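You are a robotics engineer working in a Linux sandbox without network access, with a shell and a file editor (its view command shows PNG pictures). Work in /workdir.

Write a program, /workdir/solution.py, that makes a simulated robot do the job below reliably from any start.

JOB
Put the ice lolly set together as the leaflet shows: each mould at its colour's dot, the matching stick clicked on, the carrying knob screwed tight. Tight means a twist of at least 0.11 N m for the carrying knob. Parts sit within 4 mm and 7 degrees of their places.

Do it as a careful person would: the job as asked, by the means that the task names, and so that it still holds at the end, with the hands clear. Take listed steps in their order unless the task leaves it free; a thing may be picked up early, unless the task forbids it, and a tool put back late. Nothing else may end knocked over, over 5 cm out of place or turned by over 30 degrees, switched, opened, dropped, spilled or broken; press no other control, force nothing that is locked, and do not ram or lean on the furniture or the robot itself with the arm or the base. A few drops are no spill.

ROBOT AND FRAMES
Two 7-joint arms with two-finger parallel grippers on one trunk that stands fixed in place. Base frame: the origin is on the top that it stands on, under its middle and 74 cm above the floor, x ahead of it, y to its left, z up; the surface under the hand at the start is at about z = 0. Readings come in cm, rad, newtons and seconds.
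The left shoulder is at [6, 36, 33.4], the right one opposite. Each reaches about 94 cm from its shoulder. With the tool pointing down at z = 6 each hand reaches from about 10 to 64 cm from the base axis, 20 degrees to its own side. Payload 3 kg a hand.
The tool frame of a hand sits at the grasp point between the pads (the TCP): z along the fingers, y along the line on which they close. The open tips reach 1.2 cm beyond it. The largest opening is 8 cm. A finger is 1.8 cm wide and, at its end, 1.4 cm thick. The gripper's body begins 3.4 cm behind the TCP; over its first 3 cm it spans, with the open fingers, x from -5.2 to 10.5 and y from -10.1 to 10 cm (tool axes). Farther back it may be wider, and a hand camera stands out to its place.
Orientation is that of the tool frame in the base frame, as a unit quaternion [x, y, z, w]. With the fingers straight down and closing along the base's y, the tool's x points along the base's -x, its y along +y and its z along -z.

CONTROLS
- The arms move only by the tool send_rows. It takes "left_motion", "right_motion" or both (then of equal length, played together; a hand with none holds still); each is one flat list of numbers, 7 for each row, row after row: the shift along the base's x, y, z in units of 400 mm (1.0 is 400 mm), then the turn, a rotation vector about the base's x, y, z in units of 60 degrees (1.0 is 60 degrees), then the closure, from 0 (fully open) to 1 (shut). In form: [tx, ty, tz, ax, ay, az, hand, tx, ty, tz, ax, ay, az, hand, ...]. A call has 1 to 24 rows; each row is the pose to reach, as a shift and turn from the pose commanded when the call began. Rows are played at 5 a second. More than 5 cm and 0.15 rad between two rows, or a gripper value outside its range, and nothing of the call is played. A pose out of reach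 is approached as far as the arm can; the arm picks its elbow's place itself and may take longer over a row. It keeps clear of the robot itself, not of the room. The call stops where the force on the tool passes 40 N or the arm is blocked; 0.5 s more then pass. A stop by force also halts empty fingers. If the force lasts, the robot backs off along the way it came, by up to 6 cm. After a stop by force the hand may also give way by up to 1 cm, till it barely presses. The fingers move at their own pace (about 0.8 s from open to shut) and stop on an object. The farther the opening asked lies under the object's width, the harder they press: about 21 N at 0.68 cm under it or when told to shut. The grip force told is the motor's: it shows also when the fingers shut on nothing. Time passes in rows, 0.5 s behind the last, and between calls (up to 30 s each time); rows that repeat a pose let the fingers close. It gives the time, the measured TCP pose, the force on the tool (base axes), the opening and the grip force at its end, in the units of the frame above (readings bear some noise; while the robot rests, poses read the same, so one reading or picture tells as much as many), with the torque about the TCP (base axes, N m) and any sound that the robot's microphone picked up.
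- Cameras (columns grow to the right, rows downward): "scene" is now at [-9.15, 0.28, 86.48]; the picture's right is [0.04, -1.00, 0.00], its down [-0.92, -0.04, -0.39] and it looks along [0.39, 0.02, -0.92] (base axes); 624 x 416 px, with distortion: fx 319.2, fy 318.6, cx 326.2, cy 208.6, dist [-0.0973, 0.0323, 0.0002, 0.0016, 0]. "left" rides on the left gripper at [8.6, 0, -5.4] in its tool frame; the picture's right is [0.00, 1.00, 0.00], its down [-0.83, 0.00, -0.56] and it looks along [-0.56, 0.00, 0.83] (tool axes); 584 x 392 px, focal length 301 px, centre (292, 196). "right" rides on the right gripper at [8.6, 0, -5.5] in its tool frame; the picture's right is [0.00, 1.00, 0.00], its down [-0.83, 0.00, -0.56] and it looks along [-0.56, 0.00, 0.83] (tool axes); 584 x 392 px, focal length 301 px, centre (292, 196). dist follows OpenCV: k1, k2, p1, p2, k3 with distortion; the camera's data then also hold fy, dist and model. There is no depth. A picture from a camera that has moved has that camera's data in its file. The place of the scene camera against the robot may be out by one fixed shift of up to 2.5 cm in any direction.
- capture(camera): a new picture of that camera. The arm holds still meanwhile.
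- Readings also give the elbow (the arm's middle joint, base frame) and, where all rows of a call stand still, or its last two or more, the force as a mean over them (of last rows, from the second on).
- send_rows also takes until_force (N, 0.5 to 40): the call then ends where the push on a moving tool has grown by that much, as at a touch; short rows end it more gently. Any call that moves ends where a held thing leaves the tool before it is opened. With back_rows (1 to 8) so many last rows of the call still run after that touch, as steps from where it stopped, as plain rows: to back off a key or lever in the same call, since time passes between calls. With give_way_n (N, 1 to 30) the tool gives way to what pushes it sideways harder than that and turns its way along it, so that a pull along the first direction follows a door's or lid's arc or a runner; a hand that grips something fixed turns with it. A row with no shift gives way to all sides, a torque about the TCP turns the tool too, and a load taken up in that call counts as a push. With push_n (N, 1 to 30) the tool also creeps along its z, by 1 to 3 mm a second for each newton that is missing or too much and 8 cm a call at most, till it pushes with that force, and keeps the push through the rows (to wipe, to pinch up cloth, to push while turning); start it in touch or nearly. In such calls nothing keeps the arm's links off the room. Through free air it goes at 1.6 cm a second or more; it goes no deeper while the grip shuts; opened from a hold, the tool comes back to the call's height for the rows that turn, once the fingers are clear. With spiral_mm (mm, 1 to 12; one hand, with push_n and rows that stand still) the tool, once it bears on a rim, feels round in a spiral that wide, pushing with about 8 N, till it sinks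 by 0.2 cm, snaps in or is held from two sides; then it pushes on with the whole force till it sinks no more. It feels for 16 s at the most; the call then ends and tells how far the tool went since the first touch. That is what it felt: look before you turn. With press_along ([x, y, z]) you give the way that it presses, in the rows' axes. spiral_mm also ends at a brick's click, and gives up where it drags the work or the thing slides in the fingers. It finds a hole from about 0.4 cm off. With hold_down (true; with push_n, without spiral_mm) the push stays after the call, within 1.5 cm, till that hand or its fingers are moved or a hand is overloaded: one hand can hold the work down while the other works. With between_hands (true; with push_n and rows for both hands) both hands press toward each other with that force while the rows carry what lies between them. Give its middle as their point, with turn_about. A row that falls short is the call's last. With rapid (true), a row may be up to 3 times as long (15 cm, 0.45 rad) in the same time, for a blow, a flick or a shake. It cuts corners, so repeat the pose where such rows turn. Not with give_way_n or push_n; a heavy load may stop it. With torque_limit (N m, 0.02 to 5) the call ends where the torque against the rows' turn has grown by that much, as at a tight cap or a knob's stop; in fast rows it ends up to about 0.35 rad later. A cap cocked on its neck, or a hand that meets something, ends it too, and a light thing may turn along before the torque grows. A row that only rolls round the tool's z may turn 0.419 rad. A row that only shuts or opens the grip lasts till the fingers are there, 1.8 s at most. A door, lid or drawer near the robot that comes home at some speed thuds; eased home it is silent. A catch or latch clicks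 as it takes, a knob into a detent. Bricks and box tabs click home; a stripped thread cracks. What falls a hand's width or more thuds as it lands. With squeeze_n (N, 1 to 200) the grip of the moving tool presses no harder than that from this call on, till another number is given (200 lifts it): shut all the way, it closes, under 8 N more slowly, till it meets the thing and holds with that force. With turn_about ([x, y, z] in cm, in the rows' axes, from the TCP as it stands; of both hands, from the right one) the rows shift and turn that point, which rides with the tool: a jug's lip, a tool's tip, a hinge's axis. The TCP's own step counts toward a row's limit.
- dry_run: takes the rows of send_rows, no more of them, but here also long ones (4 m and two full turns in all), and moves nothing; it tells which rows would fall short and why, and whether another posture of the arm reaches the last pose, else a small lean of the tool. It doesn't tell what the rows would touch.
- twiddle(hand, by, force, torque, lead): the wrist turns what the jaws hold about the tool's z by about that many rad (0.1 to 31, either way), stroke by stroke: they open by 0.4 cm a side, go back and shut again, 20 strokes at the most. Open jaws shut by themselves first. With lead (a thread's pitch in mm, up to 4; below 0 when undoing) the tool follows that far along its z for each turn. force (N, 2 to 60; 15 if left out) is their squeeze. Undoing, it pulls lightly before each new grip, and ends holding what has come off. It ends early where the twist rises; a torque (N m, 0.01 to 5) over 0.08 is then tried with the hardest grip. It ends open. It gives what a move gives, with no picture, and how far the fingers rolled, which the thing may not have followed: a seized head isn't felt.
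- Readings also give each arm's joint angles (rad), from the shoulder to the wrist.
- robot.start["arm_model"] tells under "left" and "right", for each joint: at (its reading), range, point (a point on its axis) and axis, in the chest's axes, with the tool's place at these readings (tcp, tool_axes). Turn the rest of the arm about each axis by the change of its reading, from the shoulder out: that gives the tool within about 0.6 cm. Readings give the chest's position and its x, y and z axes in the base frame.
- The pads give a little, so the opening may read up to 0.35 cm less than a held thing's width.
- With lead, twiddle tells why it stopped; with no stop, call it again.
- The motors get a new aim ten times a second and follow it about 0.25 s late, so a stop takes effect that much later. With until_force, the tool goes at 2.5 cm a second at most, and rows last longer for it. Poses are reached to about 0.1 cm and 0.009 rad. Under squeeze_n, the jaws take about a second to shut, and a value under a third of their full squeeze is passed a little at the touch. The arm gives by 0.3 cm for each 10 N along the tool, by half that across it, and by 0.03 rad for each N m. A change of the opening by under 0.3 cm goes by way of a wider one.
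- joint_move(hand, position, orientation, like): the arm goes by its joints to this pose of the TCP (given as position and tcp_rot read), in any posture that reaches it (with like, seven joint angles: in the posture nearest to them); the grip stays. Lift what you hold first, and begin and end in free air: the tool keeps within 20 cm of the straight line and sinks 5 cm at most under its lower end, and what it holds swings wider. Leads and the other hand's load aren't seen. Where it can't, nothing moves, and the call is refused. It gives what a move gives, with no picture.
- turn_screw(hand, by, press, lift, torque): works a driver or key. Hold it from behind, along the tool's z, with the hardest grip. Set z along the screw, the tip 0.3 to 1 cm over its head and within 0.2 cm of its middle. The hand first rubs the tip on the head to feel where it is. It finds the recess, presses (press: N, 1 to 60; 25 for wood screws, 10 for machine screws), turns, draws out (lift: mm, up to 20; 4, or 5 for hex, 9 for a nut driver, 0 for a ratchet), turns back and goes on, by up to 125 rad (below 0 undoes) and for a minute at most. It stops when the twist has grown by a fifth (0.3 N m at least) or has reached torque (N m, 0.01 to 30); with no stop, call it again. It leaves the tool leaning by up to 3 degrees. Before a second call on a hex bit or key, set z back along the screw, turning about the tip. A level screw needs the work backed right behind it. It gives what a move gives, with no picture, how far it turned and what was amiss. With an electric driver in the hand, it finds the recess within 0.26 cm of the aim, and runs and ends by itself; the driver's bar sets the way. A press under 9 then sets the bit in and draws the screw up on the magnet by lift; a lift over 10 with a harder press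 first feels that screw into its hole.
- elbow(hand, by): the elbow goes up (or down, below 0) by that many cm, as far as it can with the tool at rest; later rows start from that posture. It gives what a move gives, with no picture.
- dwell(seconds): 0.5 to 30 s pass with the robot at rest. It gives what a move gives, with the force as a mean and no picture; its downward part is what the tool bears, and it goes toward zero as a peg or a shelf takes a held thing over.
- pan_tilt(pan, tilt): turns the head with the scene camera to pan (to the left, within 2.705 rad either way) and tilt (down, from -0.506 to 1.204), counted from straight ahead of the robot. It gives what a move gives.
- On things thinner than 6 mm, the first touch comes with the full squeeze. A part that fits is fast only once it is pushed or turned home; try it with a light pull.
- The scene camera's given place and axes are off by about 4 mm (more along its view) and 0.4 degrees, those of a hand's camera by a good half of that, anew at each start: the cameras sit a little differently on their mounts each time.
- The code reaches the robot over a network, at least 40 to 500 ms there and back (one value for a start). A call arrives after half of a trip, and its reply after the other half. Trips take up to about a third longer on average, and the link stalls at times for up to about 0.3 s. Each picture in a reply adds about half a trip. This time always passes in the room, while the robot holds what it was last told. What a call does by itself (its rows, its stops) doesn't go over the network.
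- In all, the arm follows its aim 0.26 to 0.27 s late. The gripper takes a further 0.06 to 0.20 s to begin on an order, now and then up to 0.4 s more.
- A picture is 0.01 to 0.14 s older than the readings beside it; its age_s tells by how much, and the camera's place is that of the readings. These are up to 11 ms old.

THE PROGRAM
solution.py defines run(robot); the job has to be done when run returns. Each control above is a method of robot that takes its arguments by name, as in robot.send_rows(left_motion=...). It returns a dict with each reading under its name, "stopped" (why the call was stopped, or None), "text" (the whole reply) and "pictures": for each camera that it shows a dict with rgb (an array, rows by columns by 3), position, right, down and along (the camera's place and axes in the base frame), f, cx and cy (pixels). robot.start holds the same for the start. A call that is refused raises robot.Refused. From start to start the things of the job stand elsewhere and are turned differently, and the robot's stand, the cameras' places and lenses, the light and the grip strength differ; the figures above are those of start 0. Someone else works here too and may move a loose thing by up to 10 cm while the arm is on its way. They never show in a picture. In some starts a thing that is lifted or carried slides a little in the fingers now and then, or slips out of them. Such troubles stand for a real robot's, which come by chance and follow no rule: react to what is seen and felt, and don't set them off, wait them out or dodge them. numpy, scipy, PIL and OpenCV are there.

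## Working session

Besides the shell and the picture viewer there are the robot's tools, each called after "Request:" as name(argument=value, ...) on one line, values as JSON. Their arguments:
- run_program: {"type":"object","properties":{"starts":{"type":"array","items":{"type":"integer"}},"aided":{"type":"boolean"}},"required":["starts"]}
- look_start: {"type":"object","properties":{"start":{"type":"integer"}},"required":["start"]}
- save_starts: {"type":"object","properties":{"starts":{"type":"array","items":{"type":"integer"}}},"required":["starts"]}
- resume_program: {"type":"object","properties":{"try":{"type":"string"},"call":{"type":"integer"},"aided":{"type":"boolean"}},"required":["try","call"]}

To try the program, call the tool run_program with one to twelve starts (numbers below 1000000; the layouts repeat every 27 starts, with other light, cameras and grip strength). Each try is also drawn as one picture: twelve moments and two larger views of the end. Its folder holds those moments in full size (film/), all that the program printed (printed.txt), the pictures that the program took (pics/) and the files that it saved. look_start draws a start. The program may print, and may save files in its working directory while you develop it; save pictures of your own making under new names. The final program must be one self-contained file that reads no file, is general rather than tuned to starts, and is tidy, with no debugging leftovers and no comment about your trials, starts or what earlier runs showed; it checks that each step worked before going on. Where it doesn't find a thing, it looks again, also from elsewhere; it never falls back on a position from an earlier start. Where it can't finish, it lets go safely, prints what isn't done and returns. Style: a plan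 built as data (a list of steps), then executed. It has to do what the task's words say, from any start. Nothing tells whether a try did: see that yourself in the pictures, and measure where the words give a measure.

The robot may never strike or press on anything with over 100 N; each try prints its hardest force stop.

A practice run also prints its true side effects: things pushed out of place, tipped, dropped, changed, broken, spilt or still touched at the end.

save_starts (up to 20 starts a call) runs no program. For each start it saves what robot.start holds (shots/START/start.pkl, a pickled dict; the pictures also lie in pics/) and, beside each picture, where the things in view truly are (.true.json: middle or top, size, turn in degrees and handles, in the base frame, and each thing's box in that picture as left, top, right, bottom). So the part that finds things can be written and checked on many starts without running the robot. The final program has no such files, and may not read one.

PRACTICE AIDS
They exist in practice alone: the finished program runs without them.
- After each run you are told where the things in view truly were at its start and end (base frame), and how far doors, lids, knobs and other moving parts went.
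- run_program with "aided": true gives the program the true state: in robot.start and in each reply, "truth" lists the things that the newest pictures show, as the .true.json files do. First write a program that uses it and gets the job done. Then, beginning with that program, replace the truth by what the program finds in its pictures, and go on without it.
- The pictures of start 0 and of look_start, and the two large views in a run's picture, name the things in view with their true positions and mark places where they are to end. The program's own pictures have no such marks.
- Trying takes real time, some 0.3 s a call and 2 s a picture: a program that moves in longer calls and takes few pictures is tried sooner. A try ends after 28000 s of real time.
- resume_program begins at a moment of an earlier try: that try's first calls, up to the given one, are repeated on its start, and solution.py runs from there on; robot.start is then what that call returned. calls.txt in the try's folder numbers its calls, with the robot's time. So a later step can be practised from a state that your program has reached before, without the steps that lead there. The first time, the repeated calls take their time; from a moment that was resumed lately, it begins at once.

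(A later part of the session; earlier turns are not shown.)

```bash
cd /workdir && ls && wc -l src/*.py && cat /tmp/mem.py
```

```text
build.py
core.py
dev.txt
pics
py
runs
shots
solution.py
src
src_021
src_022
start0
tools
view
    12 src/00_head.py
   190 src/10_geometry.py
   147 src/20_arm.py
   163 src/30_space.py
   126 src/40_things.py
   259 src/45_vision.py
   283 src/50_finding.py
   113 src/55_scene.py
   179 src/60_robot.py
   277 src/65_planning.py
   225 src/70_looking.py
   353 src/80_handling.py
    54 src/90_plan.py
  2381 total
from rl import *
import tracemalloc, resource
R=Run('022_start5'); w=R.worker(R.pics[0]['state'])
views=[R.view(k,w)[2] for k in range(8)]
tracemalloc.start()
def rep(n):
    c,p=tracemalloc.get_traced_memory(); print(n,f'cur {c/1e6:.0f} peak {p/1e6:.0f} rss {resource.getrusage(0).ru_maxrss/1e3:.0f} t {time.process_time():.1f}'); tracemalloc.reset_peak()
sc=w.scene; rep('start')
for h in w.robot.hands: h.lens.balance([v for v in views if v.lens is h.lens])
rack=find_rack(views); rep('rack'); sc.move_rack(rack); sc.move_rack(calibrate(views,[h.lens for h in w.robot.hands],sc.rack.pose,sc.in_rack())); rep('cal')
sc.find_furniture(views); rep('furn'); sc.find_parts(views,list(sc.parts.values())); rep('parts')
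for n in ('yellow mould','red stick','knob'):
    w.planner.pick(sc.parts[n]); rep('pick '+n)
print([round(float(p.match),2) for p in sc.parts.values()])
```

```bash
cd /workdir && cat src/00_head.py src/10_geometry.py src/20_arm.py src/30_space.py
```

```text
"""Puts the ice lolly set together: six moulds, six sticks and the carrying knob."""

import contextlib
import functools
import itertools
from collections import namedtuple

import cv2
import numpy as np
from scipy import ndimage
from scipy.sparse.csgraph import dijkstra
from scipy.spatial.transform import Rotation
# ----------------------------------------------------------------------------
# Poses and solids.  Lengths are in cm; a pose is a 4 x 4 matrix, and most
# functions take whole stacks of them.
# ----------------------------------------------------------------------------

EX, EY, EZ = np.eye(3)


def unit(v):
    v = np.asarray(v, float)
    return v / np.maximum(np.linalg.norm(v, axis=-1, keepdims=True), 1e-9)


def length(v):
    return np.linalg.norm(v, axis=-1)


def batches(items, size):
    return [items[first:first + size] for first in range(0, len(items), size)]


def pose(rotation=np.eye(3), position=(0, 0, 0)):
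    shape = np.broadcast_shapes(np.shape(rotation)[:-2], np.shape(position)[:-1])
    T = np.zeros(shape + (4, 4))
    T[..., :3, :3], T[..., :3, 3], T[..., 3, 3] = rotation, position, 1
    return T


def shift(*position):
    return pose(position=position if len(position) == 3 else position[0])


def turn(axis, angle):
    """The turn about coordinate axis 0, 1 or 2."""
    i, j = (axis + 1) % 3, (axis + 2) % 3
    T = np.zeros(np.shape(angle) + (4, 4))
    T[..., axis, axis] = T[..., 3, 3] = 1
    T[..., i, i] = T[..., j, j] = np.cos(angle)
    T[..., j, i] = np.sin(angle)
    T[..., i, j] = -T[..., j, i]
    return T


def flat_pose(x, y, yaw, z=0.0):
    return shift(np.stack(np.broadcast_arrays(x, y, z), -1)) @ turn(2, yaw)


def inverse(T):
    back = np.swapaxes(T[..., :3, :3], -1, -2)
    return pose(back, -(back @ T[..., :3, 3:])[..., 0])


def apply(T, points):
    """Points (n, 3) moved by poses (..., 4, 4) give (..., n, 3)."""
    return np.asarray(points, float) @ np.swapaxes(T[..., :3, :3], -1, -2) + T[..., None, :3, 3]


def rotation_of(vector):
    vector = np.asarray(vector, float)
    return Rotation.from_rotvec(vector.reshape(-1, 3)).as_matrix().reshape(vector.shape + (3,))


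def difference(A, B):
    """Shift and rotation vector, in the outer frame, that lead from A to B."""
    R = B[..., :3, :3] @ np.swapaxes(A[..., :3, :3], -1, -2)
    spin = Rotation.from_matrix(R.reshape(-1, 3, 3)).as_rotvec().reshape(R.shape[:-1])
    return np.concatenate([B[..., :3, 3] - A[..., :3, 3], spin], -1)


def nudged(T, step):
    """The opposite of difference: T shifted and turned about its own origin."""
    step = np.asarray(step, float)
    return pose(rotation_of(step[..., 3:]) @ T[..., :3, :3], T[..., :3, 3] + step[..., :3])


def apart(A, B):
    """Distance and angle between two poses."""
    step = difference(A, B)
    return length(step[..., :3]), length(step[..., 3:])


def frame_along(z, x_hint):
    z = unit(z)
    y = unit(np.cross(z, np.asarray(x_hint) + [1e-4, 2e-4, 3e-4]))
    return pose(np.stack([np.cross(y, z), y, z], -1))


def sphere_points(count):
    k = np.arange(count) + 0.5
    z, angle = 1 - 2 * k / count, k * np.pi * (3 - 5 ** 0.5)
    return np.stack([np.sqrt(1 - z * z) * np.cos(angle), np.sqrt(1 - z * z) * np.sin(angle), z], -1)


CORNERS = np.array(list(itertools.product((-1, 1), repeat=3)), float)


class Boxes:
    """A set of boxes: poses (..., n, 4, 4) and half sizes (n, 3)."""

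    def __init__(self, T=np.zeros((0, 4, 4)), half=np.zeros((0, 3))):
        self.T, self.half = T, half

    @staticmethod
    def spanning(*spans):
        """From (x0, x1, y0, y1, z0, z1) for each box."""
        spans = np.array(spans, float).reshape(-1, 3, 2)
        return Boxes(shift(spans.mean(-1)), np.abs(spans[..., 1] - spans[..., 0]) / 2)

    def __len__(self):
        return len(self.half)

    def __add__(self, other):
        return Boxes(np.concatenate([self.T, other.T]), np.concatenate([self.half, other.half]))

    def __getitem__(self, which):
        return Boxes(self.T[which], self.half[which])

    def at(self, T):
        return Boxes(T[..., None, :, :] @ self.T, self.half)

    def grown(self, by):
        return Boxes(self.T, self.half + by)

    def corners(self):
        return apply(self.T, CORNERS * self.half[:, None])

    def local(self, points):
        """Points (..., 3) in the frame of every box: (..., n, 3)."""
        back = inverse(self.T)
        flat = points.reshape(-1, 3) @ back[:, :3, :3].reshape(-1, 3).T + back[:, :3, 3].ravel()
        return flat.reshape(points.shape[:-1] + (len(self), 3))

    def distances(self, points):
        """Signed distance of points (..., 3) to every box: (..., n)."""
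        d = np.abs(self.local(points)) - self.half
        deepest = np.maximum(np.maximum(d[..., 0], d[..., 1]), d[..., 2])
        np.maximum(d, 0, out=d)
        return np.sqrt(np.einsum("...i,...i", d, d)) + np.minimum(deepest, 0)

    def nearest(self, points):
        """Signed distance of points (..., 3) to the nearest box."""
        parts = [self.distances(some).min(-1, initial=99) for some in batches(points.reshape(-1, 3), 3000)]
        return np.concatenate([np.zeros(0)] + parts).reshape(points.shape[:-1])

    def near(self, point, reach):
        return self[self.distances(np.asarray(point, float)) < reach]

    def hides(self, eye, points):
        """Whether a box lies on the line of sight to each point."""
        start, hidden = self.local(eye), [np.zeros(0, bool)]
        for some in batches(points, 3000):
            ray = self.local(some) - start + 1e-9
            a, b = (-self.half - start) / ray, (self.half - start) / ray
            enter, leave = np.minimum(a, b).max(-1), np.maximum(a, b).min(-1)
            hidden.append(((enter < leave) & (enter < 1) & (leave > 0)).any(-1))
        return np.concatenate(hidden)

    def gap(self, moving, enough=3.0):
        """Lower bound of the distance to each of a stack of box sets; below 0 they overlap."""
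        if not len(self) or not len(moving):
            return np.full(moving.T.shape[:-3], 99.0)
        if moving.T.ndim > 3 and len(moving.T) > 200:
            return np.concatenate([self.gap(Boxes(T, moving.half), enough) for T in batches(moving.T, 200)])
        gaps = self.distances(moving.T[..., :3, 3]) - length(moving.half)[:, None]
        close = np.nonzero(gaps < enough)
        M = inverse(self.T)[close[-1]] @ moving.T[close[:-1]]
        a, b = self.half[close[-1]], moving.half[close[-2]]
        R, t = M[:, :3, :3], M[:, :3, 3]
        size = np.abs(R)
        best = np.maximum(np.abs(t) - a - np.einsum("nij,nj->ni", size, b),
                          np.abs(np.einsum("nij,ni->nj", R, t)) - b - np.einsum("nij,ni->nj", size, a))
        one, two = [1, 2, 0], [2, 0, 1]
        across = (np.abs(t[:, two, None] * R[:, one] - t[:, one, None] * R[:, two])
                  - a[:, one, None] * size[:, two] - a[:, two, None] * size[:, one]
                  - b[:, None, one] * size[:, :, two] - b[:, None, two] * size[:, :, one])
        sine = np.sqrt(np.maximum(1 - R * R, 1e-9))
        across = np.where(sine > 0.05, across / sine, -99)
        gaps[close] = np.maximum(np.maximum(best.max(-1), across.max((-1, -2))), gaps[close])
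        return gaps.min((-1, -2))


def joined(sets):
    return sum(sets, Boxes())


def column(radius, low, high, count=4):
    """Boxes that together make an upright prism with twice that many sides."""
    half = radius * np.tan(np.pi / 2 / count)
    side = Boxes.spanning((-radius, radius, -half, half, low, high))
    return joined(side.at(turn(2, k * np.pi / count)) for k in range(count))
# ----------------------------------------------------------------------------
# The arms: kinematics and shape.
# ----------------------------------------------------------------------------

HANDS = ("left", "right")
WIDEST = 8.0

# From each joint to the next, with the arm stretched upward; the last ends at the TCP.
LINKS = np.array([[0, 0, 0], [0, 0, 0], [0, 0, 0], [8.25, 0, 31.6], [-8.25, 0, 38.4],
                  [0, 0, 0], [-8.8, 0, 20.7]])

# Balls that fill the right arm (link, x, y, z, radius); the left is its mirror image.
ARM_BALLS = np.array([
    [0, 0, 0, -29, 6.8], [0, 0, 0, -23, 6.4], [0, 0, 0, -17, 6.0], [0, 0, -1.5, -11, 6.0],
    [0, 0, -5, -5.5, 5.8], [0, 0, -7.3, 0, 5.9], [0, 0, 0, 0, 6.0], [0, 0, 7.3, 0, 5.9],
    [1, 0, 5, 5.5, 5.8], [1, 0, 1.5, 11, 6.0], [1, 0, 0, 17, 6.0],
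    [2, 0, 0, 22, 5.9], [2, 3, -2.5, 26.5, 5.7],
    [3, 0, -5.8, 0, 5.6], [3, 0, 0, 0, 5.6], [3, 0, 5.8, 0, 5.6], [3, -5, 2.5, 5, 5.6],
    [3, -8.25, 0, 10, 5.8], [4, 0, 0, -23, 5.6],
    [4, 0, 4.5, -18.5, 4.6], [4, 0, 7.5, -14, 3.8], [4, 0, 8.5, -10, 3.9], [4, 0, 8.8, -5.5, 4.2],
    [4, 0, 8.2, 0, 5.1], [4, 0, 3, 0, 5.0], [5, 0, 0, 0, 4.8], [5, -4.5, 0, 0, 4.7],
    [5, -8.8, 0, -5, 4.5], [5, -8.8, 0, 0, 4.6], [5, -8.8, 0, 4, 4.6]])
BALL_LINK = ARM_BALLS[:, 0].astype(int)
BALL_RADIUS = ARM_BALLS[:, 4]
ROOT_BALLS, INNER_BALLS = slice(0, 10), slice(0, 23)
MOVING_BALLS, FAR_BALLS = slice(4, None), slice(22, None)

GRIPPER_BODY = Boxes.spanning(
    (-2.05, 2.05, -10.2, 10.2, -11.6, -3.4), (-5.2, -2, -1.6, 1.6, -7.9, -4.1),
    (7.4, 11.2, -1.4, 1.4, -8.2, -4.5), (2, 8, -0.7, 0.7, -9.9, -6.8),
    (-3.2, 3.2, -2.6, 2.6, -11, -9.2), (-4.4, 4.4, -2.4, 2.4, -16, -10.8),
    (-3.5, 3.5, -3.8, 3.8, -16, -10.8), (-2.2, 2.2, -9.2, 9.2, -15, -11.2))
SHUT_GRIPPER = GRIPPER_BODY + Boxes.spanning(*[
    (-width, width, side * inner, side * outer, low, high) for side in (-1, 1)
    for width, inner, outer, low, high in ((0.9, 0, 1.45, -0.9, 1.2), (1.0, 0.8, 2.1, -2.0, -0.9),
                                           (1.05, 0.8, 2.7, -3.4, -2.0))])
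FINGER_SIDES = np.outer([0] * len(GRIPPER_BODY) + [-1] * 3 + [1] * 3, EY)


def gripper(opening):
    return Boxes(shift(np.multiply.outer(opening, FINGER_SIDES / 2)) @ SHUT_GRIPPER.T, SHUT_GRIPPER.half)


def backed(tool, by):
    """The tool drawn back along its fingers."""
    return tool @ shift(0, 0, -by)


def raised(T, by):
    return shift(0, 0, by) @ T


FOOT = Boxes.spanning((-15.5, 3, -9.8, 9.8, 0, 2), (-15.5, 0, -7.5, 7.5, 0, 12), (0, 7.3, -5.5, 5.5, 0, 3))
FARTHEST_BACK = -0.95


class Arm:
    """Geometry of one arm.  Joint values are as the robot reads them.

    The robot does not let the gripper's body into the guarded space around either arm's foot.
    """

    def __init__(self, model, chest):
        self.shoulder = np.array(model["point"][0]) + chest
        self.mirror = np.sign(model["axis"][0][2])
        self.signs = np.where(np.arange(7) % 2, 1, self.mirror)
        self.low, self.high = np.array(model["range"]).T
        self.ball_places = ARM_BALLS[:, 1:4] * [1, self.mirror, 1]
        self.low[1] = FARTHEST_BACK
        self.foot = FOOT.at(shift(self.shoulder * [1, 1, 0]))
        self.guarded = joined((FOOT.grown(2.0) + column(10, 0, 15.3, 6)).at(shift(self.shoulder * [1, side, 0]))
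                              for side in (1, -1))

    def frames(self, q):
        angles = np.asarray(q) * self.signs
        T, frames = shift(self.shoulder), []
        for i in range(7):
            step = turn(1 if i % 2 else 2, angles[..., i])
            step[..., :3, 3] = LINKS[i]
            T = T @ step
            frames.append(T)
        return np.stack(frames, -3)

    def tool(self, q):
        return self.frames(q)[..., 6, :, :]

    def balls(self, frames):
        F = frames[..., BALL_LINK, :3, :]
        return np.einsum("...ij,...j->...i", F[..., :3], self.ball_places) + F[..., 3]

    def slack(self, q):
        """How far the joints are from their ends, and the elbow from folding or stretching."""
        ends = np.minimum(q - self.low, self.high - q).min(-1)
        folded = self.high[3] - q[..., 3] - 0.1 * np.sin(q[..., 4]) ** 2
        return np.minimum(ends, np.minimum(folded, q[..., 3] - 0.62))

    def postures(self, tools, margin=0.1):
        """Joint values that reach each pose, one for every few degrees of the last joint.

        Returns the postures and the number of the pose that each belongs to.
        """
        rolls = np.arange(self.low[6] + margin, self.high[6] - margin, 0.11) * self.mirror
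        index, q7 = (a.ravel() for a in np.meshgrid(np.arange(len(tools)), rolls, indexing="ij"))
        R6 = tools[index, :3, :3] @ turn(2, -q7)[:, :3, :3]
        wrist = tools[index, :3, 3] - R6 @ LINKS[6] - self.shoulder
        upper, fore = length(LINKS[3]), length(LINKS[4])
        cosine = (length(wrist) ** 2 - upper ** 2 - fore ** 2) / (2 * upper * fore)
        q4 = np.arccos(np.clip(cosine, -1, 1)) + np.arccos(LINKS[3] @ LINKS[4] / (upper * fore))
        in_forearm = turn(1, -q4)[:, :3, :3] @ LINKS[3] + LINKS[4]
        in_hand = np.einsum("nji,nj->ni", R6, wrist)
        ratio = in_forearm[:, 2] / np.hypot(in_hand[:, 0], in_hand[:, 2])
        keep = (cosine < 1) & (q4 < self.high[3]) & (np.abs(ratio) < 1)
        index, q7, q4, R6, in_forearm, in_hand, ratio = (
            a[keep] for a in (index, q7, q4, R6, in_forearm, in_hand, ratio))
        found = []
        for bend in (1, -1):
            q6 = bend * np.arccos(ratio) - np.arctan2(in_hand[:, 0], in_hand[:, 2])
            ahead = np.cos(q6) * in_hand[:, 0] + np.sin(q6) * in_hand[:, 2]
            q5 = np.arctan2(0, in_forearm[:, 0]) - np.arctan2(in_hand[:, 1], ahead)
            R3 = R6 @ (turn(1, -q6) @ turn(2, -q5) @ turn(1, -q4))[:, :3, :3]
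            for s in (1, -1):
                found.append(np.stack([np.arctan2(s * R3[:, 1, 2], s * R3[:, 0, 2]),
                                       s * np.arccos(np.clip(R3[:, 2, 2], -1, 1)),
                                       np.arctan2(s * R3[:, 2, 1], -s * R3[:, 2, 0]),
                                       q4, q5, q6, q7], -1))
        q = (np.concatenate(found) * self.signs - self.low) % (2 * np.pi) + self.low
        keep = (self.slack(q) > margin) & (np.abs(q[:, [0, 2]]).max(-1) < 2.2)
        return q[keep], np.tile(index, 4)[keep]

    def follow(self, q, goal, rounds=5):
        """The postures nearest to q that reach the goals, and whether they do."""
        q = np.array(q, float)
        weight = np.array([1, 1, 1, 30, 30, 30.0])
        for _ in range(rounds):
            F = self.frames(q)
            axes = np.where((np.arange(7) % 2)[:, None], F[..., :3, 1], F[..., :3, 2]) * self.signs[:, None]
            J = np.concatenate([np.cross(axes, F[..., 6:, :3, 3] - F[..., :3, 3]), axes], -1) * weight
            error = difference(F[..., 6, :, :], goal) * weight
            step = (J @ np.linalg.solve(np.swapaxes(J, -1, -2) @ J + 0.5 * np.eye(6), error[..., None]))[..., 0]
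            q += step * np.minimum(1, 0.5 / (np.abs(step).max(-1, keepdims=True) + 1e-9))
        distance, angle = apart(self.tool(q), goal)
        return q, (distance < 0.1) & (angle < 0.01)

    def awkwardness(self, q):
        """Low for an upright elbow, a plain wrist and joints far from their ends."""
        return (0.25 * q[..., 2] ** 2 + 0.06 * q[..., 4] ** 2
                + 6 * np.maximum(0.25 - self.slack(q), 0) + 0.5 * np.maximum(0.2 - np.abs(q[..., 5]), 0))
# ----------------------------------------------------------------------------
# Finding a way.
# ----------------------------------------------------------------------------

TRAVEL_MARGIN = 2.0
ELBOW_PLAY = 1.0
RESTING = np.array([0.0, -0.6, 0.0, 1.9, 0.0, 1.6, 0.0])


class Space:
    """What one arm, with the boxes that its tool carries, has to keep clear of."""

    def __init__(self, arm, carried, solids, balls=np.zeros((0, 3))):
        self.arm, self.carried, self.solids, self.balls = arm, carried, solids, balls

    def clearance(self, q):
        """The least distance for each posture; distances to the arm itself count double."""
        frames = self.arm.frames(q)
        tool, balls = frames[:, 6], self.arm.balls(frames)
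        moving, radius = balls[:, MOVING_BALLS], BALL_RADIUS[MOVING_BALLS, None]
        own = [self.arm.foot.gap(self.carried.at(tool)), self.arm.guarded.gap(GRIPPER_BODY.at(tool), 1.0),
               length(balls[:, FAR_BALLS, None] - balls[:, None, ROOT_BALLS])
               - BALL_RADIUS[FAR_BALLS, None] - BALL_RADIUS[ROOT_BALLS],
               self.carried.distances(apply(inverse(tool), balls[:, INNER_BALLS]))
               - BALL_RADIUS[INNER_BALLS, None]]
        gaps = [self.solids.distances(moving) - radius - ELBOW_PLAY,
                self.solids.gap(self.carried.at(tool))] + [2 * gap for gap in own]
        if len(self.balls):
            others = BALL_RADIUS[:len(self.balls)]
            gaps += [length(moving[:, :, None] - self.balls) - radius - others - ELBOW_PLAY,
                     self.carried.distances(apply(inverse(tool), self.balls)) - others[:, None]]
        return np.min([gap.reshape(len(q), -1).min(1) for gap in gaps], 0)

    def between(self, a, b):
        """Postures on the straight way from a to b, about 2 cm apart."""
        tools = self.arm.frames(np.linspace(a, b, 5))
        distance, angle = apart(tools[:-1], tools[1:])
        return np.linspace(a, b, 3 + int((distance + 11 * angle).sum(0).max() / 2))

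    def retreats(self, q):
        """Postures like q with the tool lifted or drawn back."""
        tool = self.arm.tool(q)
        goals = [raised(backed(tool, back), up) for up, back in ((0, 5), (6, 0), (0, 12), (14, 0), (26, 0))]
        return self.arm.follow(np.tile(q, (len(goals), 1)), np.array(goals), rounds=4)[0]

    def route(self, start, goal, dice, margin, barred):
        """Postures to go through, each on a straight way from the one before, or None.

        It keeps that margin where it can, and keeps away from the barred postures.
        """
        ends = np.array([start, goal])
        at_ends, end_tools = self.clearance(ends), self.arm.tool(ends)

        def free(q, growth):
            distance, angle = apart(self.arm.tool(q)[:, None], end_tools)
            needed = (at_ends - 0.15 + growth * (distance + 5 * angle)).min(1)
            near_barred = [np.abs(q - other).max(1) < min(0.35, 0.7 * np.abs(other - ends).max(1).min())
                           for other in barred]
            return ((self.clearance(q) > np.minimum(needed, margin))
                    & (self.arm.slack(q) > min(0.05, self.arm.slack(ends).min() - 0.02))
                    & ~np.any(near_barred, 0))

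        if free(self.between(start, goal), 0.2).all():
            return [goal]
        ups = np.concatenate([self.retreats(q) for q in (start, goal, ends.mean(0))]
                             + [np.where(np.arange(7) < joints, RESTING, ends) for joints in (4, 6)])
        for count, growth in ((0, 0.2), (60, 0.1)):
            a, b = (ups[dice.integers(len(ups), size=count)] for _ in range(2))
            nodes = np.concatenate([ups, a + (b - a) * dice.random((count, 1)) + 0.3 * dice.normal(size=(count, 7))])
            way = self.shortest(np.concatenate([ends, nodes[free(nodes, growth)]]), lambda q: free(q, growth).all())
            if way is not None:
                return way
        for growth in (0.05, 0.0):
            way = self.explore(ends, lambda q: free(q, growth), dice)
            if way is not None:
                way = self.straightened([start, *way, goal], lambda q: free(q, growth).all())
                return self.shortest(np.vstack([ends, *way[:-1], ups]), lambda q: free(q, growth).all()) or way
        return None

    def straightened(self, way, passes):
        """A way without its start, and without the postures that can be skipped."""
        if len(way) == 1:
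            return []
        k = next(k for k in range(len(way) - 1, 0, -1) if k == 1 or passes(self.between(way[0], way[k])))
        return [way[k]] + self.straightened(way[k:], passes)

    def explore(self, ends, free, dice, tries=400):
        """Grows a tree of postures from each end till the two meet; gives the postures on that way."""
        trees = [[end[None]] for end in ends]

        def grow(tree, target):
            branch = tree[length(np.array([branch[-1] for branch in tree]) - target).argmin()]
            steps = self.between(branch[-1], target)
            blocked = np.flatnonzero(~free(steps))
            if not len(blocked) or blocked[0] > 2:
                tree.append(np.vstack([branch, steps[blocked[0] - 2] if len(blocked) else target]))
            return tree[-1][-1], not len(blocked)

        for k in range(tries):
            tree, other = trees[k % 2], trees[1 - k % 2]
            size, around = len(tree), tree[dice.integers(len(tree))][-1]
            tip = grow(tree, around + dice.uniform(0.1, 0.7) * dice.normal(size=7))[0]
            if len(tree) > size and grow(other, tip)[1]:
                return np.concatenate([trees[0][-1][1:], trees[1][-1][-2:0:-1]])
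        return None

    def shortest(self, nodes, passes, tries=150):
        """The shortest way from the first node to the second; only promising legs are tested."""
        cost = np.abs(nodes[:, None] - nodes).max(-1) + 0.3 * length(nodes[:, None] - nodes) + 0.7
        passed = set()
        for _ in range(tries):
            before = dijkstra(cost, indices=0, return_predecessors=True)[1]
            if before[1] < 0:
                return None
            way = [1]
            while way[0]:
                way.insert(0, before[way[0]])
            for i, j in zip(way, way[1:]):
                if (i, j) not in passed and not passes(self.between(nodes[i], nodes[j])):
                    cost[i, j] = cost[j, i] = np.inf
                    break
                passed.add((i, j))
            else:
                return list(nodes[way[1:]])
        return None

    def legs(self, a, b):
        """The straight way from a to b, cut into legs on which the tool strays little."""
        path = self.arm.tool(np.linspace(a, b, 15))[:, :3, 3]
        stray = length(path - np.linspace(path[0], path[-1], 15)).max()
        sink = min(path[0, 2], path[-1, 2]) - path[:, 2].min()
        if stray < 15 and sink < 3 and np.abs(b - a).max() < 2.6:
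            return [b]
        return self.legs(a, (a + b) / 2) + self.legs((a + b) / 2, b)

    def reach(self, paths):
        """For each path of tool poses: the best posture to end it in, and what that costs."""
        best, costs = np.zeros((len(paths), 7)), np.full(len(paths), np.inf)
        if not len(paths):
            return best, costs
        q, index = self.arm.postures(paths[:, 0])
        order = np.lexsort((self.arm.awkwardness(q), index))
        rank = np.arange(len(order)) - np.searchsorted(index[order], index[order])
        chosen = order[np.isin(rank, (0, 2, 5, 9, 14, 21))]
        q, index, cost = q[chosen], index[chosen], np.zeros(len(chosen))
        for step in range(paths.shape[1]):
            if len(q):
                q, reached = self.arm.follow(q, paths[index, step], rounds=4 if step else 0)
                gap = self.clearance(q)
                cost = np.maximum(cost, self.arm.awkwardness(q) + 0.5 * np.maximum(2 - gap, 0))
                good = reached & (gap > 0.3) & (self.arm.slack(q) > 0.07)
                q, index, cost = q[good], index[good], cost[good]
        order = np.argsort(-cost)
        best[index[order]], costs[index[order]] = q[order], cost[order]
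        return best, costs

    def cheapest(self, q, cost):
        """The number of the cheapest posture with room around it, or None."""
        for some in batches(np.argsort(cost)[:3000], 150):
            free = self.clearance(q[some]) > TRAVEL_MARGIN
            if free.any():
                return some[free.argmax()]
        return None
```

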